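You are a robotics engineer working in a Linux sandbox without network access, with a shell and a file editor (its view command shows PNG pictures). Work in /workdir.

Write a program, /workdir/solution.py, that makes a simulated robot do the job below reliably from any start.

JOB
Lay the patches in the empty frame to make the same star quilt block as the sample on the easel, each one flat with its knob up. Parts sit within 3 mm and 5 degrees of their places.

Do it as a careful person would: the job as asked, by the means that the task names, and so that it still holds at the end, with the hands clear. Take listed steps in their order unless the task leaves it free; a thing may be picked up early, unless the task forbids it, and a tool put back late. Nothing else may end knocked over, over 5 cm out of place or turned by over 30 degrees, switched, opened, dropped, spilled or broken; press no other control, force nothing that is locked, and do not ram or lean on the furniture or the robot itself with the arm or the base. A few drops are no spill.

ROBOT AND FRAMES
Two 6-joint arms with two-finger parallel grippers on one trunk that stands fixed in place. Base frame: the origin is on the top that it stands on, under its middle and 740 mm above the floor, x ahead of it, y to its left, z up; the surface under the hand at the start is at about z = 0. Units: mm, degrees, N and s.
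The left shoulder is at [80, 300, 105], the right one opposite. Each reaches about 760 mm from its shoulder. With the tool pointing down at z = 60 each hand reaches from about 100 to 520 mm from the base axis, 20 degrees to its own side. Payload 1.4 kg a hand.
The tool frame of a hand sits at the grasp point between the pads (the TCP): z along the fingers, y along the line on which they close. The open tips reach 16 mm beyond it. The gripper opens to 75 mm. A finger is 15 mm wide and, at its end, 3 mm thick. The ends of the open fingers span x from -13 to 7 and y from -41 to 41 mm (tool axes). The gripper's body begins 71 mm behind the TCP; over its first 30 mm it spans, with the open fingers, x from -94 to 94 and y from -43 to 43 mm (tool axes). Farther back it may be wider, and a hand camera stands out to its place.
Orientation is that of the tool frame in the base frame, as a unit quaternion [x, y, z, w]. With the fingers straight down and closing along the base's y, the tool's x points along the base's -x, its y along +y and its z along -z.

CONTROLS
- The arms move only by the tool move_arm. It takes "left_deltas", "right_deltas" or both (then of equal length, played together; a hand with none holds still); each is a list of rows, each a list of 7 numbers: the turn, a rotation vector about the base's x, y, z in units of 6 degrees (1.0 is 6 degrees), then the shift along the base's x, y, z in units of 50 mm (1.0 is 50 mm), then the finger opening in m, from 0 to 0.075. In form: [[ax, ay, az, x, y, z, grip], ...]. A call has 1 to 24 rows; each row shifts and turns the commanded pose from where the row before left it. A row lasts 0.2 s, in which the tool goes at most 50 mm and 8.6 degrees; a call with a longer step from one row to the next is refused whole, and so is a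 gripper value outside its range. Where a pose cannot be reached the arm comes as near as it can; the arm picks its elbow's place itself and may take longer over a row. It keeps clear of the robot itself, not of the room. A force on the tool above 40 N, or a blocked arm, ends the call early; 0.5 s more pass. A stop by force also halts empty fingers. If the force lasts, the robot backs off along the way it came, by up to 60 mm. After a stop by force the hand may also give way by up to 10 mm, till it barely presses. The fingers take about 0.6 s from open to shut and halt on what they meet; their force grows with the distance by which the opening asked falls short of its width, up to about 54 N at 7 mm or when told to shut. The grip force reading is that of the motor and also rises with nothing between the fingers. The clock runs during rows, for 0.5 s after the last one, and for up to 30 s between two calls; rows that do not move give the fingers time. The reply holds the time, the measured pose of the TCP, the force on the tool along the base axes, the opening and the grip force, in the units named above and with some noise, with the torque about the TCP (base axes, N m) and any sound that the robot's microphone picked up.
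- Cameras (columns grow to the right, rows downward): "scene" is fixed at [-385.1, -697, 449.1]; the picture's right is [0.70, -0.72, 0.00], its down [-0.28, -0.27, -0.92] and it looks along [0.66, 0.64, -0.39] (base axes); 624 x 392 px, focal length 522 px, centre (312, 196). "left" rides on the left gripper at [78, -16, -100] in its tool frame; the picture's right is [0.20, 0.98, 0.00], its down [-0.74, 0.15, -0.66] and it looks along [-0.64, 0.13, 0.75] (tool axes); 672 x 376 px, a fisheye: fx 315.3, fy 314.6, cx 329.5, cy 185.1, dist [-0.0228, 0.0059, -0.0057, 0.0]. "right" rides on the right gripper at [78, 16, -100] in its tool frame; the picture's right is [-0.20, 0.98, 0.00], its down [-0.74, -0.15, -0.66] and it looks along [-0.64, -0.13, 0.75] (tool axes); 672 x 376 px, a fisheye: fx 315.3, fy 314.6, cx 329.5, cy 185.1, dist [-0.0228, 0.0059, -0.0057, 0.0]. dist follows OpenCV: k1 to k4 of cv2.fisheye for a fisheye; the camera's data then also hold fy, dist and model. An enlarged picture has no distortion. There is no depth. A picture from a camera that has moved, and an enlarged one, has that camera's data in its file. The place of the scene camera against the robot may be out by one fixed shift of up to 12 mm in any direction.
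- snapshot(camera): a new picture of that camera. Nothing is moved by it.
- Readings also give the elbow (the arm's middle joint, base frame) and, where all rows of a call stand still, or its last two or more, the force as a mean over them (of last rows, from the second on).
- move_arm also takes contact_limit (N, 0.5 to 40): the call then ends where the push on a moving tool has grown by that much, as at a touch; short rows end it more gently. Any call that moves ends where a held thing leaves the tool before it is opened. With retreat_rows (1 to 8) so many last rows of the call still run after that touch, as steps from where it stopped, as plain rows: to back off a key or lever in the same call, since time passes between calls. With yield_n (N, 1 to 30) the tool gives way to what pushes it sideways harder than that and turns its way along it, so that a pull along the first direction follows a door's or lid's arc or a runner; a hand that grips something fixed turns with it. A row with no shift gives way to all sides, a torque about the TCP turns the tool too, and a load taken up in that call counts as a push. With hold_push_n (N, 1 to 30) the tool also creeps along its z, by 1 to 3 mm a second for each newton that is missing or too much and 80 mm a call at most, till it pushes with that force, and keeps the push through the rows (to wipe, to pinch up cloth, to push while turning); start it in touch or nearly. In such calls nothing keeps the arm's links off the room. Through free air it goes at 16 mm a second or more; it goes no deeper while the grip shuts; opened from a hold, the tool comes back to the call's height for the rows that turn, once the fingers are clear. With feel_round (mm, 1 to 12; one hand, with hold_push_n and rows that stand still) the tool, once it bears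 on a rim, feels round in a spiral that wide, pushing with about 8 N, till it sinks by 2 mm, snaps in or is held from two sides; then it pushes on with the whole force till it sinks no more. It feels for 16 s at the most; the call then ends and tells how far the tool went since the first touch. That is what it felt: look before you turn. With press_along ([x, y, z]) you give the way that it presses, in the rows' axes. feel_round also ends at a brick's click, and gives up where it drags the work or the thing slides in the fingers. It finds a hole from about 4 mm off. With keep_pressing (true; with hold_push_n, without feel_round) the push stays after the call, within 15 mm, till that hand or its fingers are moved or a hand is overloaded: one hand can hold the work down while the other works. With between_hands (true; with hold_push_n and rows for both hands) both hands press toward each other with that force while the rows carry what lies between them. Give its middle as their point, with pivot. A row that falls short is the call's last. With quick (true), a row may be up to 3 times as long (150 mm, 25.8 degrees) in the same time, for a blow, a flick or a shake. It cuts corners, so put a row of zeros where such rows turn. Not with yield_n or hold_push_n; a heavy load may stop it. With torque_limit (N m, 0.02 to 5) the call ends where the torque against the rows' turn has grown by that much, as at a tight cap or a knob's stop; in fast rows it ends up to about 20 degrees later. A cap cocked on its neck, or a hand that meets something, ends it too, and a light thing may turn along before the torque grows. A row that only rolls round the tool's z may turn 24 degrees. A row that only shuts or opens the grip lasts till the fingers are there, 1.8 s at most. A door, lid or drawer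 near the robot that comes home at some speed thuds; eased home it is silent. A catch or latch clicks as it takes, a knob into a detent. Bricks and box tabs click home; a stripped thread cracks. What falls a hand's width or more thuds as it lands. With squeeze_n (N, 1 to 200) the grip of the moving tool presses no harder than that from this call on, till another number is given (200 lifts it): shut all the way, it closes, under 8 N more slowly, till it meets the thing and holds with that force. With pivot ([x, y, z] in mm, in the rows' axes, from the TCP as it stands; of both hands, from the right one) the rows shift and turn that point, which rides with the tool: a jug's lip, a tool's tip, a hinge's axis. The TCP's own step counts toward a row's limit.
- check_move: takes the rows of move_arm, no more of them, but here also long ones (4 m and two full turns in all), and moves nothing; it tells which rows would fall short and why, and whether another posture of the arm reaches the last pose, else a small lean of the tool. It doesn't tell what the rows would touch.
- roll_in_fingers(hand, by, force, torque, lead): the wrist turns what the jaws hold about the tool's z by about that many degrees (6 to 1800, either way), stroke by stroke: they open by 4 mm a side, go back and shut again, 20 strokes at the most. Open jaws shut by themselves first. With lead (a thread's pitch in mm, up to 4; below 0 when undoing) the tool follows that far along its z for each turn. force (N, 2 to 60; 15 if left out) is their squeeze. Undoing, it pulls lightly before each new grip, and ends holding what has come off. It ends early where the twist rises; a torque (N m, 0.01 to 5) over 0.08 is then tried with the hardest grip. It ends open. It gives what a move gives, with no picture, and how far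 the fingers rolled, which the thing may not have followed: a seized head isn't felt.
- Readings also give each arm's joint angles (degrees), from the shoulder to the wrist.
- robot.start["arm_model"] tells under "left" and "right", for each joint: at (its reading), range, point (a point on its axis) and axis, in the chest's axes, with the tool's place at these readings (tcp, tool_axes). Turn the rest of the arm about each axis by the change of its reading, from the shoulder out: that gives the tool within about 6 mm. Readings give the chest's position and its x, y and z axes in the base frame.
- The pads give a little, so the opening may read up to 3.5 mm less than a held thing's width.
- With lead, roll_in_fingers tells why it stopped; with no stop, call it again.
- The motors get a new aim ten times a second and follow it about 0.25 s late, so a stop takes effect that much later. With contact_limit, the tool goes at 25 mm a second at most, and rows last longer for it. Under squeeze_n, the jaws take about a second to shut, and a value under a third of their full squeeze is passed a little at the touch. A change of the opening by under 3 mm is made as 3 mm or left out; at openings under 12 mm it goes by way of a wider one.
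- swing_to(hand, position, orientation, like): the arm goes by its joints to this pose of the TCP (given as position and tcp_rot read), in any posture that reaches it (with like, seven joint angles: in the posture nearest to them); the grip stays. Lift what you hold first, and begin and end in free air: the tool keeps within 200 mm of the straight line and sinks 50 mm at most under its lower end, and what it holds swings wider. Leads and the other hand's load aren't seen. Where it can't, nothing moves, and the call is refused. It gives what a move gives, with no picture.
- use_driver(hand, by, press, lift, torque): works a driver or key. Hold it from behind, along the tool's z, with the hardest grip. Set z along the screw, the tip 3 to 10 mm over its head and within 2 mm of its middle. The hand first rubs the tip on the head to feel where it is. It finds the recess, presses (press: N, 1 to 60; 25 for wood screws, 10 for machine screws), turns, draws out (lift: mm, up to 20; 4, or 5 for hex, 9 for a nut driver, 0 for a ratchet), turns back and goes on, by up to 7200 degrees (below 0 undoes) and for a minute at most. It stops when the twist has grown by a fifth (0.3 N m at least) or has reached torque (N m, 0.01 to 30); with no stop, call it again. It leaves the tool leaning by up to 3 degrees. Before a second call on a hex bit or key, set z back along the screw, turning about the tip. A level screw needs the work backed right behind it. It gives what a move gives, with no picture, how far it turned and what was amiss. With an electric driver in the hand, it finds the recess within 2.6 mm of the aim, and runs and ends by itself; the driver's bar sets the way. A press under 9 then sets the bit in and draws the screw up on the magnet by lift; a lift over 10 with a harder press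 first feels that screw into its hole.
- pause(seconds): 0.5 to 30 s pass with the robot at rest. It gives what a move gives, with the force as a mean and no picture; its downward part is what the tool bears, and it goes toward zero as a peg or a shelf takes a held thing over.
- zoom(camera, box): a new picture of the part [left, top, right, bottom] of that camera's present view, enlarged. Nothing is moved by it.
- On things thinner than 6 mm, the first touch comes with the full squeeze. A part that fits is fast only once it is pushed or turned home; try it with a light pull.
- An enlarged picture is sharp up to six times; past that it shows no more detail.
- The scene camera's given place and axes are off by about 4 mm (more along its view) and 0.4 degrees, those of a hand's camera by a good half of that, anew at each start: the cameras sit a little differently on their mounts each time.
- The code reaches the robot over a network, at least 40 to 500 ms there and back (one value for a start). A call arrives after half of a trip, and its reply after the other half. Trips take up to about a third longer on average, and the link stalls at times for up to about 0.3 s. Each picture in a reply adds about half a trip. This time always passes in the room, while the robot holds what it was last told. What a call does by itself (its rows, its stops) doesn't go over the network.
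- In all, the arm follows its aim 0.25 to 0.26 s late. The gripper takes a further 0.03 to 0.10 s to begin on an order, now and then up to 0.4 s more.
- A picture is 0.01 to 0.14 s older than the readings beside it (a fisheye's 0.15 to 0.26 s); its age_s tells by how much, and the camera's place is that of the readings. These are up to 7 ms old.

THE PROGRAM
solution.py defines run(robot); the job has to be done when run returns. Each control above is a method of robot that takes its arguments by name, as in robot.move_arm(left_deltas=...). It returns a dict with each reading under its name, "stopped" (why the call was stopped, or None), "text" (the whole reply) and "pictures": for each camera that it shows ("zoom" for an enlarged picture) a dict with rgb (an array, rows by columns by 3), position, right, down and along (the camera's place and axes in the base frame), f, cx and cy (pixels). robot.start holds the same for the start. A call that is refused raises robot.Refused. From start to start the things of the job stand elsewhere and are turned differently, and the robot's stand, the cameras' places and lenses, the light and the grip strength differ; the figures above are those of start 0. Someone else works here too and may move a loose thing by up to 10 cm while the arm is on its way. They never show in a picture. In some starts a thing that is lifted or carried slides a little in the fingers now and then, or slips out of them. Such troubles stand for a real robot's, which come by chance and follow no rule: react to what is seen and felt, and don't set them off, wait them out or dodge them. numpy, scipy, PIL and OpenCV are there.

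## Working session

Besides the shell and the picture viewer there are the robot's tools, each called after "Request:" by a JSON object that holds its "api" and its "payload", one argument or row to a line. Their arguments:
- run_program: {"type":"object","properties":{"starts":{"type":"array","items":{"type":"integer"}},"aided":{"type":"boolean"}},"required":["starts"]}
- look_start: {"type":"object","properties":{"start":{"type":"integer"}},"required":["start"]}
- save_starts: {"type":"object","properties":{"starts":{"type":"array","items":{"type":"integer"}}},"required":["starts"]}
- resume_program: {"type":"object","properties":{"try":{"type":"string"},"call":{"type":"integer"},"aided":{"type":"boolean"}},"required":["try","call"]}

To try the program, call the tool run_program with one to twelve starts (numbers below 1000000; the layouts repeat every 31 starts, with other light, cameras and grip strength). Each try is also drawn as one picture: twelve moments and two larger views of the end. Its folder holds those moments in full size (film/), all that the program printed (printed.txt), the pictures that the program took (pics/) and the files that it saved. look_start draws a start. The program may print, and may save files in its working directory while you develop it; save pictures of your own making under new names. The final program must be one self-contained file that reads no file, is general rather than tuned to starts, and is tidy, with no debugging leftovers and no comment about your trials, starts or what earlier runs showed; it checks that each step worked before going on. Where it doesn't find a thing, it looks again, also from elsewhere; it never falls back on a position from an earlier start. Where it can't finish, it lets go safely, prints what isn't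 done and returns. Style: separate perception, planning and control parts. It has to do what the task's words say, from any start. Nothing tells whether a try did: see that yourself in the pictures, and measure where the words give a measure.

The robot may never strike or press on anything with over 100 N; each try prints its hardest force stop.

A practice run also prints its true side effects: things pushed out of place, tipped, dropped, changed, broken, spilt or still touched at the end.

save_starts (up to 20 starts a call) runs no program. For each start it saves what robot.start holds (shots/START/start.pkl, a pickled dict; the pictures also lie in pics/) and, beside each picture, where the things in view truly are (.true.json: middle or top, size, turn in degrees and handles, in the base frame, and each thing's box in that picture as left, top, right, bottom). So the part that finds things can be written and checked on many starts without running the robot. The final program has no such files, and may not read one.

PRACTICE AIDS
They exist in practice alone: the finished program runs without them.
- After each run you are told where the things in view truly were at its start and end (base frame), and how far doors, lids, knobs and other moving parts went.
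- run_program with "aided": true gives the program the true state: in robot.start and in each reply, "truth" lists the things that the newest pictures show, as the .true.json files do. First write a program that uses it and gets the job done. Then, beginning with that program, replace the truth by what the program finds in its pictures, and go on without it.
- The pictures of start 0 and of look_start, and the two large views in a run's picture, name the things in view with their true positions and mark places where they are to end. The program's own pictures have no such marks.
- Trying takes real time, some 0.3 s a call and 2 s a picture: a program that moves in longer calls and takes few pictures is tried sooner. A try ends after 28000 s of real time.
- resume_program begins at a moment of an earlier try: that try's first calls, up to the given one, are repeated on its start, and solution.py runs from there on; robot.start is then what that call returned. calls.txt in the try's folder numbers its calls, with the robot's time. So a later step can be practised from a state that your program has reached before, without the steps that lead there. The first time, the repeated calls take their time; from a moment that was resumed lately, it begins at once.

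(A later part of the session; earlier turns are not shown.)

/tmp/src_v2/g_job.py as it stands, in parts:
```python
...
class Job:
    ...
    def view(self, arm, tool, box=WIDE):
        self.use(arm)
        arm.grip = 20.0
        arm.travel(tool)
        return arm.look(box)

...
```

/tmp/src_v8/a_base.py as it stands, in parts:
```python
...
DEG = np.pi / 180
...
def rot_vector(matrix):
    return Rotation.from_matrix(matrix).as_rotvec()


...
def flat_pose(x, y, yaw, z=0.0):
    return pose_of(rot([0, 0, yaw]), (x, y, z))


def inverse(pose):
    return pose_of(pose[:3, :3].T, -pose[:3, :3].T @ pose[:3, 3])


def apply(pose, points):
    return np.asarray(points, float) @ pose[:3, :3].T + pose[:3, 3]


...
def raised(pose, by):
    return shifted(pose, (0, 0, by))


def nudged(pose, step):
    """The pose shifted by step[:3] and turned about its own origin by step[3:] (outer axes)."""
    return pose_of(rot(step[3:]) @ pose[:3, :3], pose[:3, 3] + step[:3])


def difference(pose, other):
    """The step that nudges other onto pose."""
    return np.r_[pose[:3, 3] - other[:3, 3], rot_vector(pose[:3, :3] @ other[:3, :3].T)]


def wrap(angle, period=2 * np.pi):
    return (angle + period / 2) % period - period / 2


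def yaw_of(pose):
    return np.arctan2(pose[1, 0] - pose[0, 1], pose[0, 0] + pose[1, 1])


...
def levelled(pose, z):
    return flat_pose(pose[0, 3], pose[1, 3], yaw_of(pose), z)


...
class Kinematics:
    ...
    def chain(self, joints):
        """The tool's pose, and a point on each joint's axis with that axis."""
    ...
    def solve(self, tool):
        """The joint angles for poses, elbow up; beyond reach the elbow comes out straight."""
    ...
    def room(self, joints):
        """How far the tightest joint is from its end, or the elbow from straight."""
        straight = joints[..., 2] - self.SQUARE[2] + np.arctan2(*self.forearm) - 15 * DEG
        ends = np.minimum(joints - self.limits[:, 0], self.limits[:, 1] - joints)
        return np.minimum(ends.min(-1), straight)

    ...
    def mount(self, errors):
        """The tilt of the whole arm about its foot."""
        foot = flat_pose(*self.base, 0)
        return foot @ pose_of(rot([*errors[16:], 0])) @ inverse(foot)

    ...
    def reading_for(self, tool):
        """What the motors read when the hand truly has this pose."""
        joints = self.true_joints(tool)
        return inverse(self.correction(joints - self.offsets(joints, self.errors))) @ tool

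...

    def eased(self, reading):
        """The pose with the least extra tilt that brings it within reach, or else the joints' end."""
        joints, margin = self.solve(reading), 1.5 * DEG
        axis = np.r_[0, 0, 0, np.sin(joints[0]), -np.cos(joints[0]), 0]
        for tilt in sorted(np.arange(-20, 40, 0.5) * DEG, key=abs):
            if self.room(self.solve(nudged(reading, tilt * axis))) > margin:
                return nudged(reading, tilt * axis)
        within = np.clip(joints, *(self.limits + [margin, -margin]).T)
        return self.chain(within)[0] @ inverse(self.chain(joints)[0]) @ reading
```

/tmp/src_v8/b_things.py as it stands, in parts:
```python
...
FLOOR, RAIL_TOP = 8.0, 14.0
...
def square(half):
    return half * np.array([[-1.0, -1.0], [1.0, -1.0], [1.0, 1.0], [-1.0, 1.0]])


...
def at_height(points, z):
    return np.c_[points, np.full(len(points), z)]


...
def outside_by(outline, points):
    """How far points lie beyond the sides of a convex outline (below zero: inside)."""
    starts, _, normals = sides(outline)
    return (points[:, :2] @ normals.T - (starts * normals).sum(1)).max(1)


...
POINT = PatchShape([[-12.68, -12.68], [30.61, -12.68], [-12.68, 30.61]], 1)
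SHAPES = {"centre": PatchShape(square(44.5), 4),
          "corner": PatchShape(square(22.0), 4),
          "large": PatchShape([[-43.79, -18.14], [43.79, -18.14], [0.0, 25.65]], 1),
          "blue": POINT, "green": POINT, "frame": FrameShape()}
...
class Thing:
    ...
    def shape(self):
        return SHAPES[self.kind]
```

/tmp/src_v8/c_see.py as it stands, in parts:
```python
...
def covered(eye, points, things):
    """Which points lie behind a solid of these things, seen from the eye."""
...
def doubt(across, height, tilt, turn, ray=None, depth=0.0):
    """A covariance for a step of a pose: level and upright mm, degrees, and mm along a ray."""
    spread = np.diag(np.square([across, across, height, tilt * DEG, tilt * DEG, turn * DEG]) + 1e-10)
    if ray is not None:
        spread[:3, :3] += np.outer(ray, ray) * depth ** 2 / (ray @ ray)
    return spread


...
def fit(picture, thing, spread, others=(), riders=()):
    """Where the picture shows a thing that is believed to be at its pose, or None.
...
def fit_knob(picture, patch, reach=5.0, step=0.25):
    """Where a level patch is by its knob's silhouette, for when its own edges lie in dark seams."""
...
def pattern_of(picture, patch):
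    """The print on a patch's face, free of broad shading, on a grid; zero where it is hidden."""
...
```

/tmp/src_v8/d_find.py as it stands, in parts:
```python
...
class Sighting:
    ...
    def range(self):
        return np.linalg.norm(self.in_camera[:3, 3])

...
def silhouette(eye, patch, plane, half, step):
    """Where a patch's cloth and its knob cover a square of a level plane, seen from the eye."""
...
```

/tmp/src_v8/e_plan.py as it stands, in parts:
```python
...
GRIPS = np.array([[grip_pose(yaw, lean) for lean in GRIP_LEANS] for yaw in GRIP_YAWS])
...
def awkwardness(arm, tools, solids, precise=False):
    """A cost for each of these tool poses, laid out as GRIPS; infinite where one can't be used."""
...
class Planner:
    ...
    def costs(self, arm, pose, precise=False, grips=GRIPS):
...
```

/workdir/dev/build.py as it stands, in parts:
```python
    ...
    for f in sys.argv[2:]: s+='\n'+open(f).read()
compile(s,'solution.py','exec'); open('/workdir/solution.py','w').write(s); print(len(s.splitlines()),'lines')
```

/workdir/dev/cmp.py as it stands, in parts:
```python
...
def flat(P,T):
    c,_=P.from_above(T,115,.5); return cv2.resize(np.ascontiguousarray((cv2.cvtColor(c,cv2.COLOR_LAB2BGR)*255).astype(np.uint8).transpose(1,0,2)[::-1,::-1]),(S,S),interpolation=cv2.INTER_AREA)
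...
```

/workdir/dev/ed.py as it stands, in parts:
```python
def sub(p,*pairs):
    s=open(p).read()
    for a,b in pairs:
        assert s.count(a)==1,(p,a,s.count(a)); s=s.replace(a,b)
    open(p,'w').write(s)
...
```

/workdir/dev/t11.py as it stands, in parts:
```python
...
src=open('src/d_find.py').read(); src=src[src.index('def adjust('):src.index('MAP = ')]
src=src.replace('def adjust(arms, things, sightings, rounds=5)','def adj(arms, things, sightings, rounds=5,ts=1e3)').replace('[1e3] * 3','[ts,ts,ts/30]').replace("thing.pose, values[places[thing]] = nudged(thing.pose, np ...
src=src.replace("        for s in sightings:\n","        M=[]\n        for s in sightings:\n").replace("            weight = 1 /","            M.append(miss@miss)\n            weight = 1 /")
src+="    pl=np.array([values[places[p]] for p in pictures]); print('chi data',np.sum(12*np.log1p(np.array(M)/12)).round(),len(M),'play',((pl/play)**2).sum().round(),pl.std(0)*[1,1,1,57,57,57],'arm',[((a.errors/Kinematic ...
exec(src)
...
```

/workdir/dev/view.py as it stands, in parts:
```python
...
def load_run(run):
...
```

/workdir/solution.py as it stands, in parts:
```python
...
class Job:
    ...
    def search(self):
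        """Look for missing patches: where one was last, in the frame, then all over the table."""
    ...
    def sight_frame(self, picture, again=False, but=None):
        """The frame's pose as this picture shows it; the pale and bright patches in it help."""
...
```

```bash
cd /workdir && grep -n "" runs/034_start22/notes.txt | awk -F'[][ ]' '$2>=270 && $2<=300' | cut -c1-190 | head -50
```

```text
381:[270 p80 607s] MOVE large right 1.44 [488.5  -4.6] [ -0.  -71.4] lay lean -5.00
382:[271 p80 614s] send right 42 [-1.2 -1.1 -0.6 -0.3 -0.  -0.2] 25.70 None ()
383:[272 p80 618s] send right 42 [-0.9 -0.8  2.7  0.2 -0.5 -0.9] 25.70 None ()
384:[273 p81 618s] pick ([ 0.4 -0.3  1.7  0.1  0.2  0.3] 1.00 0.96)
385:[274 p81 620s] send right 5 [-0.5  0.1 -1.8  0.  -0.1 -1.2] 25.70 None ()
386:[274 p81 620s] settle [-39.6 -30.   -4.   -5.3   8.    1. ]
387:[274 p81 620s] TROUBLE the right arm does not get to its goal
388:[275 p81 622s] send right 3 [-0.5 -0.2  1.8  0.2 -0.1 -1.2] 22.60 None ()
389:[276 p81 623s] send right 6 [ -8.2  -6.1 -26.6  -1.2   1.8  -1.2] 22.60 None (right hand out of reach, approached as far as the arm can)
390:[276 p81 623s] time_s: 623.0
411:[277 p81 629s] send right 33 [-0.8  1.3  4.3 -0.3 -0.4  0.7] 19.80 None ()
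412:[278 p81 631s] send right 33 [-1.2  0.3  5.6 -0.4 -0.7  0.8] 19.80 None ()
413:[279 p82 631s] search ()
414:[280 p82 638s] send right 28 [ 1.4 -0.9  3.7 -0.5  0.2  0.7] 19.80 None ()
415:[281 p82 640s] send right 28 [ 0.4  0.1  3.  -0.2  0.3  0.9] 19.80 None ()
416:[282 p82 640s] MOVE large left 2.40 [489.9  -4.6] [ -0.  -71.4] lay lean -5.00
417:[283 p82 646s] send left 44 [-1.   0.1 -1.1  0.1 -0.1 -0.4] 25.70 None ()
418:[284 p82 650s] send left 44 [-0.2 -0.9  1.9 -0.1 -0.3 -0.3] 25.70 None ()
419:[285 p83 650s] pick ([-0.8 -1.9  1.5 -0.  -0.   0.3] 0.99 0.97)
420:[286 p83 653s] send left 4 [-0.5 -0.3 -4.1  0.1  0.2 -0.1] 25.70 None ()
421:[286 p83 653s] settle [ 0.7  0.2  3.6  0.1 -0.2 -0.3]
422:[287 p83 655s] send left 6 [-0.6  0.4 -3.1  0.2  0.5 -0.2] 25.70 None ()
423:[288 p83 656s] send left 3 [-1.1  0.1 -0.8 -0.1  0.1 -0.1] 11.80 None ()
424:[289 p83 658s] send left 4 [ 0.1 -0.3  1.1 -0.2 -0.3 -0.1] 11.80 None ()
425:[290 p84 658s] inhand ([-0.1 -0.6  0.7  0.2  0.1 -0.1] 0.99 0.84)
426:[290 p84 658s] entry [0.  1.3 0.  0.  0.  0. ] 2.51
427:[291 p84 663s] send left 19 [ 2.   1.   2.7 -0.2 -0.1 -0.1] 11.80 None ()
428:[292 p85 663s] print 0.58 [-0.3  0.1  0. ]
429:[292 p85 663s] frame ([-0.8 -2.2  0.6 -0.1 -0.1 -0. ] 0.95 0.41)
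430:[293 p85 666s] send left 5 [ 0.5  0.3 -0.5  0.2 -0.  -0.3] 11.80 None ()
431:[293 p85 666s] settle [-0.8 -0.5 -2.9 -0.1  0.2  0.1]
432:[294 p85 668s] send left 5 [ 0.8  0.2 -0.7  0.   0.1 -0.3] 11.80 None ()
433:[294 p85 668s] settle [-0.5 -0.  -0.4  0.2 -0.1  0.1]
434:[295 p86 668s] print 0.60 [-0.2  0.1 -0. ]
435:[295 p86 668s] frame ([-0.4 -1.5  0.6 -0.2 -0.1  0.1] 0.98 0.40)
436:[295 p86 668s] hover [ 0.2  0.8 -0.3  0.3 -0.1  0.2]
437:[296 p86 670s] send left 5 [ 0.2  0.4 -2.1  0.   0.  -0.3] 11.80 None ()
438:[296 p86 670s] settle [ 0.6 -0.2  1.3  0.1  0.  -0.1]
439:[297 p86 673s] send left 6 [-0.1  1.   0.1 -0.  -0.  -0.2] 11.80 None ()
440:[297 p86 673s] settle [ 0.4 -0.7 -1.9  0.1  0.  -0.1]
441:[298 p86 674s] send left 5 [ 0.5  0.9 -0.2 -0.2 -0.1 -0.1] 11.80 None ()
442:[298 p86 674s] settle [-0.4  0.  -0.1  0.2  0.1 -0.1]
443:[299 p87 674s] print 0.63 [-0.1  0.2 -0. ]
444:[299 p87 674s] frame ([-0.6 -1.7  0.7 -0.2 -0.1  0.1] 0.98 0.41)
445:[299 p87 674s] hover [-0.4 -0.2  0.1 -0.   0.1 -0.2]
446:[300 p87 678s] send left 11 [ 0.6  1.2  2.5 -0.2 -0.2 -0.1] 11.80 None ()
```

```bash
cd /workdir && export OMP_NUM_THREADS=1 OPENBLAS_NUM_THREADS=1 && sed -n 390,410p runs/034_start22/notes.txt | cut -c1-250; grep -n "^ *27[2-6]" runs/034_start22/calls.txt | cut -c1-600; cat > dev/t48.py <<'E'
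import sys
sys.argv=['x']
exec(open('/workdir/dev/view.py').read().split("if __name__")[0])
D,pic=load_run('034_start22')
P=pic(81); a=P.arm
print(P.reading[:3,3],a.solve(P.reading)/DEG,a.room(a.solve(P.reading))/DEG,a.limits.T/DEG,a.errors[:10]/DEG, a.errors[16:]/DEG)
for dz in (0,-5,-10,-15,-24,10,20):
    r=raised(P.reading,dz); print(dz,a.solve(r)/DEG,a.room(a.solve(r))/DEG,difference(a.eased(r),r)*np.r_[1,1,1,57,57,57])
print([ (t['name'],t['centre'],t['yaw']) for t in D['pics'][81]['truth'] if 'large' in t['name']],[ (t['name'],t['centre'],t['yaw']) for t in D['pics'][82]['truth'] if 'large' in t['name']])
E
python3 dev/t48.py
```

```text
[276 p81 623s] time_s: 623.0
left_position: [196.8, 470.9, 133.3]
left_tcp_rot: [-0.385, 0.923, 0.023, 0.001]
left_force: [0.1, -0.1, 0.5]
left_ft_torque: [0.02, -0.03, 0.01]
left_grip_width: 22.6
left_grasp_force: 0.1
left_joint angles: [-48.9, -3.4, 0.0, 105.8, 76.2, 92.3, -3.5]
left_elbow: [63.2, 303.1, 369.1]
right_position: [530.0, 17.6, 53.2]
right_tcp_rot: [0.967, -0.235, 0.039, -0.088]
right_force: [-0.7, 0.6, -0.1]
right_ft_torque: [0.02, 0.03, -0.14]
right_grip_width: 22.6
right_grasp_force: 0.1
right_joint angles: [37.3, 67.8, 0.0, 16.8, 84.7, 87.2, -115.1]
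right_elbow: [270.0, -139.9, 205.1]
right hand out of reach, approached as far as the arm can: row 2 (row 2: joint 4, 6 at its end (1 is at the shoulder); short by 8.0 mm and 0.0 degrees)
right joints allow a turn about the tool's z of: [0.0, 0.0]
chest position: [0.0, -0.1, 105.1]
chest axes: [[1.0, 0.0, 0.0], [0.0, 1.0, 0.0], [0.0, 0.0, 1.0]]
272:272 617.9 s move_arm
273:273 618.2 s zoom
274:274 620.3 s move_arm
275:275 621.8 s move_arm
276:276 623.0 s move_arm
[488.5 -13.7  51.4] [  37.26   56.31   38.04   83.98   87.16 -115.26] 2.7419134274706605 [[-148.  -88.    2.  -88.    2. -118.]
 [ 173.  118.  175.   88.  178.  118.]] [ 0.75  0.41  0.23 -0.44  0.7  -5.21  0.21  0.04  0.04  0.33] [ 0.19 -0.84]
0 [  37.26   56.31   38.04   83.98   87.16 -115.26] 2.7419134274706605 [0. 0. 0. 0. 0. 0.]
-5 [  37.26   55.92   39.91   82.49   87.16 -115.26] 2.7419134274706605 [0. 0. 0. 0. 0. 0.]
-10 [  37.26   55.62   41.61   81.08   87.16 -115.26] 2.7419134274706605 [0. 0. 0. 0. 0. 0.]
-15 [  37.26   55.39   43.19   79.74   87.16 -115.26] 2.7419134274706605 [0. 0. 0. 0. 0. 0.]
-24 [  37.26   55.12   45.74   77.46   87.16 -115.26] 2.7419134274706605 [0. 0. 0. 0. 0. 0.]
10 [  37.26   57.41   33.62   87.28   87.16 -115.26] 0.7174206396551509 [ 0.   0.   0.   0.3 -0.4  0. ]
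20 [  37.26   59.32   27.61   91.39   87.16 -115.26] -3.3911348216977633 [ 0.    0.    0.    0.9  -1.19 -0.  ]
[('large triangle patch', [241.0, -50.0, 19.0], 90.0), ('large triangle patch', [311.0, 18.0, 19.0], 0.0), ('large triangle patch', [378.0, -49.0, 19.0], -90.0), ('large triangle patch', [489.0, -1.0, 11.0], -145.0)] [('large triangle patch', [241.0, -50.0, 19.0], 90.0), ('large triangle patch', [311.0, 18.0, 19.0], 0.0), ('large triangle patch', [378.0, -49.0, 19.0], -90.0), ('large triangle patch', [489.0, -1.0, 11.0], -145.0)]
```

```bash
cd /workdir && export OMP_NUM_THREADS=1 OPENBLAS_NUM_THREADS=1 && cat > dev/t48.py <<'E'
import sys
sys.argv=['x']
exec(open('/workdir/dev/view.py').read().split("if __name__")[0])
D,pic=load_run('034_start22')
P=pic(81); a=P.arm; U=np.r_[1,1,1,57.3,57.3,57.3]
for yaw in (0,-1,1,1.5,2,3):
  for dz in (-8,0):
    r=nudged(P.reading,np.r_[0,0,dz,0,0,yaw*DEG]); print(yaw,dz,a.solve(r)/DEG,difference(a.eased(r),r)*U)
print(a.wrist_in_tool,a.wrist_link,a.upper_arm,a.forearm)
E
python3 dev/t48.py; awk -F'[][ ]' '$2>=255 && $2<=271' runs/034_start22/notes.txt | grep "right\|settle" | cut -c1-150 | tail -14
```

```text
0 -8 [  37.26   55.73   40.95   81.64   87.16 -115.26] [0. 0. 0. 0. 0. 0.]
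0 0 [  37.26   56.31   38.04   83.98   87.16 -115.26] [0. 0. 0. 0. 0. 0.]
-1 -8 [  37.31   55.96   40.52   81.79   87.19 -114.21] [0. 0. 0. 0. 0. 0.]
-1 0 [  37.31   56.56   37.55   84.15   87.19 -114.21] [0. 0. 0. 0. 0. 0.]
1 -8 [  37.22   55.51   41.37   81.5    87.13 -116.31] [0. 0. 0. 0. 0. 0.]
1 0 [  37.22   56.06   38.5    83.81   87.13 -116.31] [0. 0. 0. 0. 0. 0.]
1.5 -8 [  37.19   55.4    41.57   81.43   87.11 -116.83] [-0.11 -0.23 -0.01 -0.    0.02 -0.33]
1.5 0 [  37.19   55.94   38.73   83.73   87.11 -116.83] [-0.11 -0.23 -0.01 -0.    0.02 -0.33]
2 -8 [  37.17   55.29   41.77   81.36   87.1  -117.36] [-0.29 -0.59 -0.03 -0.01  0.05 -0.86]
2 0 [  37.17   55.82   38.95   83.66   87.1  -117.36] [-0.29 -0.59 -0.03 -0.01  0.05 -0.86]
3 -8 [  37.11   55.08   42.16   81.23   87.07 -118.41] [-0.63 -1.33 -0.07 -0.02  0.11 -1.91]
3 0 [  37.11   55.59   39.38   83.51   87.07 -118.41] [-0.63 -1.33 -0.07 -0.02  0.11 -1.91]
[ -44.04    0.04 -166.34] 73.96728562781658 263.99160947435473 [245.02  59.99]
[256 p76 581s] settle [-1.3  0.2 -1.   0.   0.1 -0.4]
[257 p76 583s] settle [-0.5 -0.8  1.8 -0.1 -0.   0.1]
[258 p76 585s] settle [ 0.9 -0.1  1.3 -0.1 -0.   0.2]
[259 p76 587s] settle [-0.4  1.2 -0.9  0.2  0.1  0.1]
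[261 p77 590s] settle [0.3 0.3 0.4 0.  0.  0.2]
[270 p80 607s] MOVE large right 1.44 [488.5  -4.6] [ -0.  -71.4] lay lean -5.00
[271 p80 614s] send right 42 [-1.2 -1.1 -0.6 -0.3 -0.  -0.2] 25.70 None ()
```

```bash
cd /workdir && export OMP_NUM_THREADS=1 OPENBLAS_NUM_THREADS=1 && cat > dev/t48.py <<'E'
import sys
sys.argv=['x']
exec(open('/workdir/dev/view.py').read().split("if __name__")[0])
D,pic=load_run('034_start22')
P=pic(81); a=P.arm; U=np.r_[1,1,1,57.3,57.3,57.3]
pose=P.things[0].pose; pose=levelled(pose,pose[2,3]); print(pose[:3,3])
G=GRIPS[:,5]; k=np.argmin([np.linalg.norm(rot_vector((pose@g)[:3,:3]@P.tool[:3,:3].T)) for g in G]); g=G[k]
print(k,difference(P.tool,raised(pose@g,24))*U, awkwardness(a,pose@GRIPS,[])[k-2:k+3,5])
for dz in (24,23,16):
    r=a.reading_for(raised(pose@g,dz)); print(dz,r[:3,3],a.solve(r)/DEG,difference(a.eased(r),r)*U)
r=a.reading_for(raised(pose@g,16))
for lag in ([0,0,5,0,0,1],[0,0,10,0,0,1],[0,0,10,0,0,3],[3,3,10,0,0,3],[3,3,5,-1,1,3]):
    q=nudged(r,np.array(lag)/U); print(lag,a.solve(q)/DEG,difference(a.eased(q),q)*U)
E
python3 dev/t48.py; grep settle runs/034_start22/notes.txt | awk -F'[][ ]' '$2<=275' | tail -5;  awk -F'[][ ]' '$2>=225 && $2<=271' runs/034_start22/notes.txt | grep "MOVE" 
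```

```text
[488.84  -4.87   1.75]
25 [ 0.1  -1.89  0.26  4.4   4.24 -1.68] [1.88 1.02 3.49  inf  inf]
24 [488.58 -11.91  51.06] [  39.38   54.87   41.83   81.08   93.23 -115.06] [0. 0. 0. 0. 0. 0.]
23 [488.58 -11.9   50.06] [  39.38   54.82   42.16   80.81   93.23 -115.06] [0. 0. 0. 0. 0. 0.]
16 [488.56 -11.86  43.05] [  39.39   54.52   44.33   78.95   93.23 -115.06] [0. 0. 0. 0. 0. 0.]
[0, 0, 5, 0, 0, 1] [  39.34   54.32   43.55   79.86   93.19 -116.11] [0. 0. 0. 0. 0. 0.]
[0, 0, 10, 0, 0, 1] [  39.34   54.58   41.93   81.23   93.19 -116.11] [0. 0. 0. 0. 0. 0.]
[0, 0, 10, 0, 0, 3] [  39.23   53.76   43.45   80.41   93.1  -118.22] [-0.53 -1.21 -0.02  0.11 -0.03 -1.72]
[3, 3, 10, 0, 0, 3] [  39.28   55.7    39.83   82.09   93.1  -118.17] [-0.51 -1.18 -0.02  0.11 -0.03 -1.67]
[3, 3, 5, -1, 1, 3] [  39.34   58.39   35.78   84.86   93.28 -118.12] [-0.49 -1.14  0.01  0.08 -0.05 -1.61]
[257 p76 583s] settle [-0.5 -0.8  1.8 -0.1 -0.   0.1]
[258 p76 585s] settle [ 0.9 -0.1  1.3 -0.1 -0.   0.2]
[259 p76 587s] settle [-0.4  1.2 -0.9  0.2  0.1  0.1]
[261 p77 590s] settle [0.3 0.3 0.4 0.  0.  0.2]
[274 p81 620s] settle [-39.6 -30.   -4.   -5.3   8.    1. ]
[227 p69 524s] MOVE large left 0.08 [134.  187.5] [-71.4   0. ] lay lean -0.00
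[270 p80 607s] MOVE large right 1.44 [488.5  -4.6] [ -0.  -71.4] lay lean -5.00
```

```bash
cd /workdir && awk -F'[][ ]' '$2>=161 && $2<=190' runs/034_start22/notes.txt | grep -v "print\|frame" | cut -c1-150
```

```text
[161 p50 389s] MOVE corner right 0.00 [250.5 126.3] [ 67.5 -67.5] lay lean -0.00
[162 p50 395s] send right 42 [-0.1 -1.2  0.1 -0.  -0.2 -0.1] 26.00 None ()
[163 p50 399s] send right 42 [ 0.6 -1.   0.4 -0.1  0.  -0.2] 26.00 None ()
[164 p51 399s] pick ([ 2.2  0.7  1.9  0.  -0.2  0.1] 0.99 0.82)
[165 p51 402s] send right 4 [-0.4  0.1  2.3  0.3 -0.1 -0.3] 26.00 None ()
[165 p51 402s] settle [ 0.3  0.1 -0.6 -0.1  0.2  0.4]
[166 p51 404s] send right 7 [-0.2  0.3  2.5  0.1 -0.1 -0.2] 26.00 None ()
[167 p51 406s] send right 3 [-0.1  0.3  0.2  0.1 -0.1 -0.2] 11.80 None ()
[168 p51 408s] send right 4 [ 0.1 -0.  -1.5 -0.1 -0.1 -0.1] 11.80 None ()
[169 p52 408s] inhand ([-0.4  0.1  3.1  0.5 -0.6 -0.2] 1.00 0.74)
[169 p52 408s] SLIDE 1 0 2
[169 p52 408s] entry [-1.3  1.3  0.   0.   0.   0. ] 9
[170 p52 414s] send right 34 [ 0.2 -0.3 -2.6 -0.1  0.2  0.1] 11.80 None ()
[171 p52 417s] send right 34 [ 0.4  1.   1.8  0.1 -0.1 -0. ] 11.80 None ()
[172 p53 417s] inhand ([-0.5  0.1 -0.8  0.1 -0.1 -0.6] 0.98 0.75)
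[173 p53 419s] send right 5 [-0.4 -0.2 -0.2 -0.   0.2 -0.1] 11.80 None ()
[173 p53 419s] settle [ 0.1  0.3  2.4  0.3 -0.4 -0.2]
[174 p53 421s] send right 6 [-0.9  0.9 -1.4 -0.2  0.4  0.1] 11.80 None ()
[174 p53 421s] settle [ 0.5 -1.   1.7  0.3 -0.2 -0.3]
[175 p53 423s] send right 6 [-0.   1.1 -0.1 -0.2  0.3  0. ] 11.80 None ()
[175 p53 423s] settle [-0.8 -0.4 -1.   0.   0.1  0.1]
[176 p53 425s] send right 5 [ 0.2  0.9  0.3 -0.3  0.1 -0.2] 11.80 None ()
[176 p53 425s] settle [-0.4  0.1 -0.5  0.   0.2  0.2]
[177 p54 425s] hover [-0.6 -0.  -0.5  0.1  0.2  0. ]
[178 p54 429s] send right 12 [-1.9  1.8  4.4  0.3  0.8 -0. ] 11.80 None ()
[179 p55 429s] down [-0.7  0.   2.3  0.6  0.5 -0.1]
[180 p55 431s] send right 3 [-1.2  1.9  2.6  0.5  0.5 -0. ] 22.60 None ()
[181 p55 433s] send right 6 [-0.9  2.1 -3.3  0.5  0.5 -0. ] 22.60 None ()
[182 p56 433s] laid ([-0.5  0.   0.   0.   0.  -0.2] 0.99 0.81)
[183 p56 433s] MOVE large right 0.00 [ 342.9 -472.7] [71.4  0. ] lay lean -0.00
[184 p56 440s] send right 38 [-0.1  1.  -2.2 -0.   0.4 -0.1] 25.70 None ()
[185 p56 444s] send right 38 [ 0.4  0.6  2.1 -0.2 -0.1 -0.2] 25.70 None ()
[186 p57 444s] pick ([-0.2 -0.  -0.2  0.1 -0.2  0.1] 1.00 0.96)
[187 p57 446s] send right 4 [ 1.   0.5  1.8 -0.2 -0.1 -0.2] 25.70 None ()
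[187 p57 446s] settle [-0.8  0.4 -1.7 -0.1  0.2  0.1]
[188 p57 448s] send right 7 [-0.3  0.2  1.3 -0.1 -0.3 -0.3] 25.70 None ()
[189 p57 450s] send right 3 [-0.5  0.   0.9 -0.3 -0.2 -0.1] 11.50 None ()
[190 p57 452s] send right 4 [-0.8  0.8 -2.2 -0.1  0.3 -0.1] 11.50 None ()
```

```bash
cd /workdir && export OMP_NUM_THREADS=1 OPENBLAS_NUM_THREADS=1 && awk -F'[][ ]' '$2>=190 && $2<=232' runs/034_start22/notes.txt | grep  "settle\|MOVE\|down" | cut -c1-150; cat >> dev/t48.py <<'E'
print('----')
for kk in (23,24,25,26):
  for ll in (4,5,6,7):
    g=GRIPS[kk,ll]; print(kk,ll,difference(P.tool,raised(pose@g,24))*U, awkwardness(a,pose@GRIPS,[])[kk,ll].round(2))
E
python3 dev/t48.py | sed -n '/----/,$p'; tail -3 dev/x_faults.py >/dev/null
```

```text
[195 p59 462s] settle [-0.5  0.6 -1.1 -0.3  0.2 -0.2]
[196 p59 464s] settle [-0.1  0.3  1.  -0.1 -0.2  0.1]
[199 p61 468s] down [-0.2  0.8  0.7  0.6  0.3  0. ]
[203 p62 472s] MOVE large right 0.00 [ 483.8 -174.6] [ 0.  71.4] lay lean -0.00
[206 p63 480s] settle [ 0.6 -0.4 -2.3  0.2  0.2 -0. ]
[214 p65 500s] settle [ 0.7  0.6  2.8 -0.2 -0.2  0.1]
[215 p65 502s] settle [-0.4 -0.8 -1.5 -0.1 -0.1  0.1]
[216 p65 503s] settle [ 0.5  0.1  0.9 -0.1 -0.2 -0. ]
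[218 p66 506s] settle [ 0.2 -0.3 -0.4 -0.2 -0.2  0.1]
[221 p68 510s] down [ 0.7 -0.1  0.8  0.  -0.3  0.1]
[227 p69 524s] MOVE large left 0.08 [134.  187.5] [-71.4   0. ] lay lean -0.00
[231 p70 536s] settle [-0.9 -0.8  1.3  0.2 -0.3 -0.2]
----
23 4 [ 0.78 -2.66  0.18  6.91  8.36  8.41] 0.54
23 5 [-0.04 -2.19  0.26  4.76  3.84  8.31] 1.88
23 6 [-0.87 -1.72  0.46  2.6  -0.67  8.2 ] inf
23 7 [-1.71 -1.25 -0.09  0.43 -5.18  8.08] inf
24 4 [ 0.89 -2.44  0.18  6.54  8.65  3.42] 0.93
24 5 [ 0.04 -2.04  0.26  4.58  4.04  3.31] 1.02
24 6 [-0.83 -1.64  0.46  2.62 -0.56  3.2 ] inf
24 7 [-1.71 -1.24 -0.09  0.66 -5.16  3.08] inf
25 4 [ 0.99 -2.2   0.18  6.15  8.92 -1.57] 3.05
25 5 [ 0.1  -1.89  0.26  4.4   4.24 -1.68] 3.49
25 6 [-0.8  -1.56  0.46  2.64 -0.44 -1.8 ] inf
25 7 [-1.7  -1.24 -0.09  0.88 -5.12 -1.91] inf
26 4 [ 1.06 -1.96  0.18  5.76  9.19 -6.55] inf
26 5 [ 0.15 -1.72  0.26  4.21  4.43 -6.68] inf
26 6 [-0.77 -1.48  0.46  2.66 -0.33 -6.8 ] inf
26 7 [-1.7  -1.24 -0.09  1.11 -5.08 -6.91] inf
```

```bash
cd /workdir && export OMP_NUM_THREADS=1 OPENBLAS_NUM_THREADS=1 && python3 - <<'E'
exec(open('dev/ed.py').read())
s=open('src/a_base.py').read(); i=s.index('    def eased(')
open('src/a_base.py','w').write(s[:i]+'''    def eased(self, reading):
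        """The pose with the least tilt that brings it within reach, and no joint past its end."""
        azimuth, margin = self.solve(reading)[0], 1.5 * DEG
        axis = np.r_[0, 0, 0, np.sin(azimuth), -np.cos(azimuth), 0]
        for tilt in sorted(np.arange(-20, 40, 0.5) * DEG, key=abs):
            # Tilting does not help the last joint, which is therefore left out.
            if self.room(np.r_[self.solve(nudged(reading, tilt * axis))[:5], 0]) > margin:
                reading = nudged(reading, tilt * axis)
                break
        joints = self.solve(reading)
        within = np.clip(joints, *(self.limits + [margin, -margin]).T)
        return self.chain(within)[0] @ inverse(self.chain(joints)[0]) @ reading
''')
E
cat > dev/t49.py <<'E'
import sys
sys.argv=['x']
exec(open('/workdir/dev/view.py').read().split("if __name__")[0])
old={}; exec(open('/tmp/src_v8/a_base.py').read(),old)
D,pic=load_run('034_start22')
P=pic(81); a=P.arm; U=np.r_[1,1,1,57.3,57.3,57.3]; b=old['Kinematics'](D['start'],'right')
for st in ([0,0,0,0,0,0],[0,0,0,0,0,3],[0,0,30,0,0,0],[0,0,30,0,0,3],[10,8,30,-2,3,3]):
    r=nudged(P.reading,np.array(st)/U); print(st,difference(a.eased(r),r)*U,difference(b.eased(r),r)*U)
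E
python3 dev/t49.py; python3 dev/build.py final; awk 'length>100{print FILENAME": "FNR": "length}' solution.py | wc -l;  awk 'length>102{print FNR": "length": "$0}' solution.py
python3 - <<'E'
import ast,re,collections
s=open('/workdir/solution.py').read(); t=ast.parse(s)
names=collections.Counter(re.findall(r'\b[A-Za-z_]\w*\b',re.sub(r'"""(.|\n)*?"""|#.*','',s)))
print([n for n,c in names.items() if c==1 and (n.isupper() or re.search(r'(def|class) '+n+r'\b',s))])
for f in ast.walk(t):
    if isinstance(f,ast.FunctionDef):
        st={n.id for n in ast.walk(f) if isinstance(n,ast.Name) and isinstance(n.ctx,ast.Store)}|{a.arg for a in f.args.args}
        ld={n.id for n in ast.walk(f) if isinstance(n,ast.Name) and isinstance(n.ctx,ast.Load)}
        if st-ld-{'_','self','cls'}: print(f.name,st-ld-{'_','self','cls'})
at=collections.Counter((n.attr,type(n.ctx).__name__) for n in ast.walk(t) if isinstance(n,ast.Attribute))
print([a for (a,c) in at if c=='Store' and (a,'Load') not in at])
E
```

```text
[0, 0, 0, 0, 0, 0] [-0.  0.  0. -0.  0. -0.] [0. 0. 0. 0. 0. 0.]
[0, 0, 0, 0, 0, 3] [-0.63 -1.33 -0.07 -0.02  0.11 -1.91] [-0.63 -1.33 -0.07 -0.02  0.11 -1.91]
[0, 0, 30, 0, 0, 0] [ 0.    0.    0.    1.51 -1.99 -0.  ] [ 0.    0.    0.    1.51 -1.99 -0.  ]
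[0, 0, 30, 0, 0, 3] [-0.63 -1.32 -0.13  1.52 -1.86 -1.91] [31.65 23.1   7.83  5.99 -7.56 -1.9 ]
[10, 8, 30, -2, 3, 3] [-0.62 -1.32 -0.17  4.82 -6.26 -1.91] [ 48.97  35.26  17.8    9.56 -12.31  -1.91]
2071 lines
32
687: 105:         across, along = (np.linalg.norm(change, axis=2) for change in (dx * x + dy * y, dx * y - dy * x))
721: 104:     light, shown = np.log(colours[:, 0] + 16).reshape(size, size), np.float32(shown).reshape(size, size)
722: 104:     broad = cv2.GaussianBlur(light * shown, (0, 0), 2.5) / (cv2.GaussianBlur(shown, (0, 0), 2.5) + 1e-6)
905: 103:         drawn = [silhouette(picture.eye, Thing(kind, pose), plane, half, step) for picture in pictures]
1149: 103:     return flat_pose(x, y, np.arctan2(-pose[0, 2], pose[1, 2]), apply(pose, POINT.corners)[:, 2].min())
1492: 103:         """Whether the controller would bring the hand down on this pose, and a little way round it."""
1521: 103:         """Go down till what is held rests; just before, bear sideways by the push and then ease it."""
1772: 103:         """The fit, in the frame's axes, of a laid patch of which the picture shows enough; or None."""
1786: 103:         """Measure the laid patches from several sides; where views disagree, one is not lying flat."""
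1826: 103:         """Take a patch that lies flat on the table, after a close look, and measure it in the hand."""
1916: 107:         """Lower the held patch to the floor at its place; gives its pose, and how often it was blocked."""
['COLOR_RGB2LAB', 'INTER_LINEAR', 'BORDER_REPLICATE', 'INTER_NEAREST', 'TM_CCORR', 'SOLVEPNP_IPPE', 'DIST_L2', 'run']
[]
```

```bash
cd /workdir && grep -n '.\{101,\}' src/*.py | grep -v '#D ' | cut -c1-135
```

```text
src/a_base.py:103:    # Expected errors: joint zeros, sag of the pitch joints, camera shift and turn, tilt of the mount.
src/a_base.py:199:        """A tool pose about the arm's own axis; angles in degrees, positive toward the other arm."""
src/b_things.py:84:        self.face = at_height(np.vstack([np.c_[across, along] @ turn.T for turn in turns]), RAIL_TOP)
src/c_see.py:155:        """Set the points' pixels, and their slopes: pixels along the normal per step of the pose."""
src/c_see.py:167:        along = (self.normals[:, ::-1] * [1, -1] * np.maximum(0.5 * self.scale, 1)[:, None])[:, None]
src/c_see.py:183:    spread = np.diag(np.square([across, across, height, tilt * DEG, tilt * DEG, turn * DEG]) + 1e-10)
src/c_see.py:283:    hits = np.maximum(np.bincount(edges.wall, on_edge & top), np.bincount(edges.wall, on_edge & ~top))
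src/c_see.py:328:    in_view = np.mean([shown[tuple(((half + place[::-1]) / step).astype(int))] for place, _ in marks])
src/c_see.py:331:        across, along = (np.linalg.norm(change, axis=2) for change in (dx * x + dy * y, dx * y - dy * x))
src/c_see.py:363:    shown &= (outside_by(patch.shape.outline, points) < -1.5) & ~covered(picture.eye, placed, [patch])
src/c_see.py:365:    light, shown = np.log(colours[:, 0] + 16).reshape(size, size), np.float32(shown).reshape(size, size)
src/c_see.py:366:    broad = cv2.GaussianBlur(light * shown, (0, 0), 2.5) / (cv2.GaussianBlur(shown, (0, 0), 2.5) + 1e-6)
src/d_find.py:97:    """Sightings of the loose patches near the camera; lenient lets a point's print blur its edges."""
src/d_find.py:170:        drawn = [silhouette(picture.eye, Thing(kind, pose), plane, half, step) for picture in pictures]
src/d_find.py:178:    """The ways in which a star's point may lie on a level floor, from flat to leaning on its knob."""
src/d_find.py:190:    spot = spot - half + step * np.array(cv2.minMaxLoc(cv2.GaussianBlur(cloth, (0, 0), 10 / step))[3])
src/d_find.py:259:            thing.pose, values[places[thing]] = nudged(thing.pose, np.array([x, y, 0, 0, 0, yaw])), 0
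src/e_plan.py:33:    return flat_pose(x, y, np.arctan2(-pose[0, 2], pose[1, 2]), apply(pose, POINT.corners)[:, 2].min())
src/e_plan.py:137:            costs, period = self.costs(arm, frame.pose @ place.pose, True), SHAPES[place.kind].period
src/e_plan.py:145:        picks = {(arm, patch): self.costs(arm, patch.pose) for arm in self.arms for patch in patches}
src/f_control.py:148:        """Whether the controller would bring the hand down on this pose, and a little way round it."""
src/f_control.py:179:        """Go down till what is held rests; just before, bear sideways by the push and then ease it."""
src/g_job.py:75:        """Correct its depth, which one picture tells least well; the pose is in the frame's axes."""
src/g_job.py:88:        self.frame_here = None         # the frame's pose as the busy hand first saw it from close by
src/g_job.py:136:        self.frame.pose = flat_pose(*self.frame.pose[:2, 3], wrap(yaw_of(self.frame.pose), np.pi / 2))
src/g_job.py:178:                    picture.pose = self.frame.pose @ inverse(self.sight_frame(picture)) @ picture.pose
src/g_job.py:243:        """The fit, in the frame's axes, of a laid patch of which the picture shows enough; or None."""
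src/g_job.py:258:        """Measure the laid patches from several sides; where views disagree, one is not lying flat."""
src/g_job.py:301:        """Take a patch that lies flat on the table, after a close look, and measure it in the hand."""
src/g_job.py:307:        found = max((fit(picture, patch, doubt(3.5, 2.0, 0.8, 4.0, ray, depth)) for depth in (7, 0)),
src/g_job.py:397:        """Lower the held patch to the floor at its place; gives its pose, and how often it was blocked."""
src/g_job.py:412:                # It rests on a neighbour or a rail: go the way that it tips, or else try round about.
```

```bash
cd /workdir && export OMP_NUM_THREADS=1 OPENBLAS_NUM_THREADS=1 && python3 - <<'E'
exec(open('dev/ed.py').read())
sub('src/a_base.py',
('# Expected errors: joint zeros, sag of the pitch joints, camera shift and turn, tilt of the mount.','# Expected errors: joint zeros, sag of the pitch joints, camera shift and turn, mount tilt.'),
('"""A tool pose about the arm\'s own axis; angles in degrees, positive toward the other arm."""','"""A tool pose about the arm\'s axis; angles in degrees, positive toward the other arm."""'))
sub('src/b_things.py',
('''        self.face = at_height(np.vstack([np.c_[across, along] @ turn.T for turn in turns]), RAIL_TOP)
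''','''        points = np.vstack([np.c_[across, along] @ turn.T for turn in turns])
        self.face = at_height(points, RAIL_TOP)
'''))
sub('src/c_see.py',
('"""Set the points\' pixels, and their slopes: pixels along the normal per step of the pose."""','"""Set the points\' pixels and slopes (pixels along the normal per step of the pose)."""'),
('''        along = (self.normals[:, ::-1] * [1, -1] * np.maximum(0.5 * self.scale, 1)[:, None])[:, None]
''','''        spacing = np.maximum(0.5 * self.scale, 1)[:, None]
        along = (self.normals[:, ::-1] * [1, -1] * spacing)[:, None]
'''),
('''    spread = np.diag(np.square([across, across, height, tilt * DEG, tilt * DEG, turn * DEG]) + 1e-10)
''','''    sizes = [across, across, height, tilt * DEG, tilt * DEG, turn * DEG]
    spread = np.diag(np.square(sizes) + 1e-10)
'''),
('hits = np.maximum(np.bincount(edges.wall, on_edge & top), np.bincount(edges.wall, on_edge & ~top))','hits = np.maximum(*(np.bincount(edges.wall, on_edge & lines) for lines in (top, ~top)))'),
('''    in_view = np.mean([shown[tuple(((half + place[::-1]) / step).astype(int))] for place, _ in marks])
''','''    in_view = np.mean([shown[int((half + y) / step), int((half + x) / step)] for (x, y), _ in marks])
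'''.replace('[shown[int((half + y) / step), int((half + x) / step)] for (x, y), _ in marks]','[shown[int((half + y) / step), int((half + x) / step)]\n                       for (x, y), _ in marks]')),
('''        across, along = (np.linalg.norm(change, axis=2) for change in (dx * x + dy * y, dx * y - dy * x))
''','''        across, along = np.linalg.norm([dx * x + dy * y, dx * y - dy * x], axis=3)
'''),
('''    shown &= (outside_by(patch.shape.outline, points) < -1.5) & ~covered(picture.eye, placed, [patch])
''','''    shown &= outside_by(patch.shape.outline, points) < -1.5
    shown &= ~covered(picture.eye, placed, [patch])
'''),
('''    light, shown = np.log(colours[:, 0] + 16).reshape(size, size), np.float32(shown).reshape(size, size)
    broad = cv2.GaussianBlur(light * shown, (0, 0), 2.5) / (cv2.GaussianBlur(shown, (0, 0), 2.5) + 1e-6)
    return (light - broad) * shown
''','''    light, shown = np.float32([np.log(colours[:, 0] + 16), shown]).reshape(2, size, size)
    total, weight = (cv2.GaussianBlur(layer, (0, 0), 2.5) for layer in (light * shown, shown))
    return (light - total / (weight + 1e-6)) * shown
'''))
sub('src/d_find.py',
('"""Sightings of the loose patches near the camera; lenient lets a point\'s print blur its edges."""','"""Sightings of the loose patches near by; lenient lets a point\'s print blur its edges."""'),
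('''        drawn = [silhouette(picture.eye, Thing(kind, pose), plane, half, step) for picture in pictures]
''','''        patch = Thing(kind, pose)
        drawn = [silhouette(picture.eye, patch, plane, half, step) for picture in pictures]
'''),
('"""The ways in which a star\'s point may lie on a level floor, from flat to leaning on its knob."""','"""The ways in which a star\'s point may lie on a floor, from flat to leaning on its knob."""'),
('''    spot = spot - half + step * np.array(cv2.minMaxLoc(cv2.GaussianBlur(cloth, (0, 0), 10 / step))[3])
''','''    densest = cv2.minMaxLoc(cv2.GaussianBlur(cloth, (0, 0), 10 / step))[3]
    spot = spot - half + step * np.array(densest)
'''),
('''            thing.pose, values[places[thing]] = nudged(thing.pose, np.array([x, y, 0, 0, 0, yaw])), 0
''','''            thing.pose = nudged(thing.pose, np.array([x, y, 0, 0, 0, yaw]))
            values[places[thing]] = 0
'''))
sub('src/e_plan.py',
('''    return flat_pose(x, y, np.arctan2(-pose[0, 2], pose[1, 2]), apply(pose, POINT.corners)[:, 2].min())
''','''    floor = apply(pose, POINT.corners)[:, 2].min()
    return flat_pose(x, y, np.arctan2(-pose[0, 2], pose[1, 2]), floor)
'''),
('''            costs, period = self.costs(arm, frame.pose @ place.pose, True), SHAPES[place.kind].period
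            for yaw in np.arange(0, 2 * np.pi - 0.1, period):
''','''            costs = self.costs(arm, frame.pose @ place.pose, precise=True)
            for yaw in np.arange(0, 2 * np.pi - 0.1, SHAPES[place.kind].period):
'''),
('''        picks = {(arm, patch): self.costs(arm, patch.pose) for arm in self.arms for patch in patches}
''','''        picks = {(arm, patch): self.costs(arm, patch.pose)
                 for arm in self.arms for patch in patches}
'''))
sub('src/f_control.py',
('"""Whether the controller would bring the hand down on this pose, and a little way round it."""','"""Whether the controller would bring the hand down on this pose, and just round it."""'),
('"""Go down till what is held rests; just before, bear sideways by the push and then ease it."""','"""Go down till what is held rests; just before, bear sideways by the push, then ease it."""'))
sub(g,
('"""Correct its depth, which one picture tells least well; the pose is in the frame\'s axes."""','"""Correct its depth, which a picture tells least well; the pose is in the frame\'s axes."""'),
("# the frame's pose as the busy hand first saw it from close by","# the frame's pose as the busy hand saw it from close by"),
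('''        self.frame.pose = flat_pose(*self.frame.pose[:2, 3], wrap(yaw_of(self.frame.pose), np.pi / 2))
''','''        yaw = wrap(yaw_of(self.frame.pose), self.frame.shape.period)
        self.frame.pose = flat_pose(*self.frame.pose[:2, 3], yaw)
'''),
('''                    picture.pose = self.frame.pose @ inverse(self.sight_frame(picture)) @ picture.pose
''','''                    seen = self.sight_frame(picture)
                    picture.pose = self.frame.pose @ inverse(seen) @ picture.pose
'''),
('"""The fit, in the frame\'s axes, of a laid patch of which the picture shows enough; or None."""','"""The fit of a laid patch in the frame\'s axes, or None if too little of it shows."""'),
('"""Measure the laid patches from several sides; where views disagree, one is not lying flat."""','"""Measure the laid patches from several sides; where views disagree, one is not flat."""'),
('"""Take a patch that lies flat on the table, after a close look, and measure it in the hand."""','"""Take a patch that lies flat on the table, after a close look; measure it in the hand."""'),
('''        found = max((fit(picture, patch, doubt(3.5, 2.0, 0.8, 4.0, ray, depth)) for depth in (7, 0)),
                    key=support_of)
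''','''        spreads = [doubt(3.5, 2.0, 0.8, 4.0, ray, depth) for depth in (7, 0)]
        found = max((fit(picture, patch, spread) for spread in spreads), key=support_of)
'''),
('"""Lower the held patch to the floor at its place; gives its pose, and how often it was blocked."""','"""Lower the held patch into its place; gives its pose, and how often it was blocked."""'),
('# It rests on a neighbour or a rail: go the way that it tips, or else try round about.','# It rests on a neighbour or a rail: go the way that it tips, else try round about.'))
E
grep -n '.\{101,\}' src/*.py | grep -v '#D ' | cut -c1-135; python3 dev/build.py final; grep -n "#" solution.py | grep -v "=====" | cut -c1-140
cat > dev/t50.py <<'E'
import sys
sys.argv=['x']
exec(open('/workdir/dev/view.py').read().split("if __name__")[0])
old={}
for f in sorted(glob.glob('/tmp/src_v8/[a-z]_*.py')): exec(open(f).read(),old)
D,pic=load_run('034_start22'); worst=0
for i in range(100,200,3):
    P=pic(i)
    for t in P.things:
        if t.kind=='frame': continue
        o=old['Thing'](t.kind,t.pose)
        worst=max(worst,abs(pattern_of(P,t)-old['pattern_of'](P,o)).max())
        for a,b in ((fit_knob(P,t),old['fit_knob'](P,o)),(fit(P,t,doubt(1,1,1,1)),old['fit'](P,o,old['doubt'](1,1,1,1)))):
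            if a or b: worst=max(worst,abs(a.pose-b.pose).max(),abs(a.support-b.support),abs(a.shown-b.shown))
print('worst',worst)
E
python3 dev/t50.py
```

```text
2083 lines
19:# Geometry
103:    # Expected errors: joint zeros, sag of the pitch joints, camera shift and turn, mount tilt.
224:            # Tilting does not help the last joint, which is therefore left out.
234:# The things
240:KNOB_RIM = 4.55            # how far from its axis the rounded top of a held knob is seen to end
341:# The hand in tool axes: a finger's tip and root (y counted from its pad), and the gripper's body.
360:# Perception: pictures, and fitting a shape to its edges
363:# Hue and its tolerance in degrees, then the least and the greatest strength of the tint.
470:        # The edges are rounded: each is seen where the line of sight grazes it.
482:        # A patch beside a rail stands higher, and its edge outshines the rail's.
551:    information: np.ndarray   # what the edges alone tell about a step of the pose
552:    support: float            # the share of the visible outline that lies on an edge
553:    shown: float              # the share of the outline that is in view
583:    # Many random poses slide toward the nearest evidence, which is sharpened as they go.
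617:        # A top ends where its colour is first left; the far side of a seam does not count.
620:        # Blur mixes light, not lightness, so the true edge lies toward the brighter side.
629:        # A side seen nearly edge-on merges its two edges into one.
744:# Perception: finding things, and calibrating the arms on them
753:    root: np.ndarray          # turns a step of that pose into standard deviations
1127:# Planning
1132:PINCH = np.array([1.0, 0.0, 11.0])     # where the middle of a knob lies between the pads
1134:# Points on the gripper's body, then on the fingers' roots and the camera.
1149:# A point that has fallen on its side is taken by its faces above the knob, and let go leaning back.
1178:    # The robot's own body is known only roughly here; its controller has the last word on that.
1360:# Control
1367:# Within these radii and this azimuth the hand turns freely, clear of the trunk and its own mount.
1550:# The job
1553:# Viewpoints about an arm's own axis: azimuth, radius, height, roll and lean.
1563:# Spots at which to look for a missing patch: radius, then azimuths.
1632:        self.frame_here = None         # the frame's pose as the busy hand saw it from close by
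1633:        self.last_seen = None          # where a patch that has gone missing was last
1634:        self.unfound = Counter()       # the kinds of patch that a full search did not find
1668:    # ---- looking round ----
1815:    # ---- taking and carrying ----
1908:    # ---- laying ----
1941:                # It rests on a neighbour or a rail: go the way that it tips, else try round about.
1978:    # ---- the order of work ----Traceback (most recent call last):
  File "/workdir/dev/t50.py", line 8, in <module>
    P=pic(i)
  File "<string>", line 7, in pic
IndexError: list index out of range
```

```bash
cd /workdir && export OMP_NUM_THREADS=1 OPENBLAS_NUM_THREADS=1 && sed -i 's/range(100,200,3)/range(100,175,3)/' dev/t50.py && python3 dev/t50.py; cp -r src /tmp/src_v9; cp solution.py /tmp/sol_final_v9.py; grep -n "truth\|open(\|pickle\|note(\|show(" solution.py
```

```text
worst 0
```

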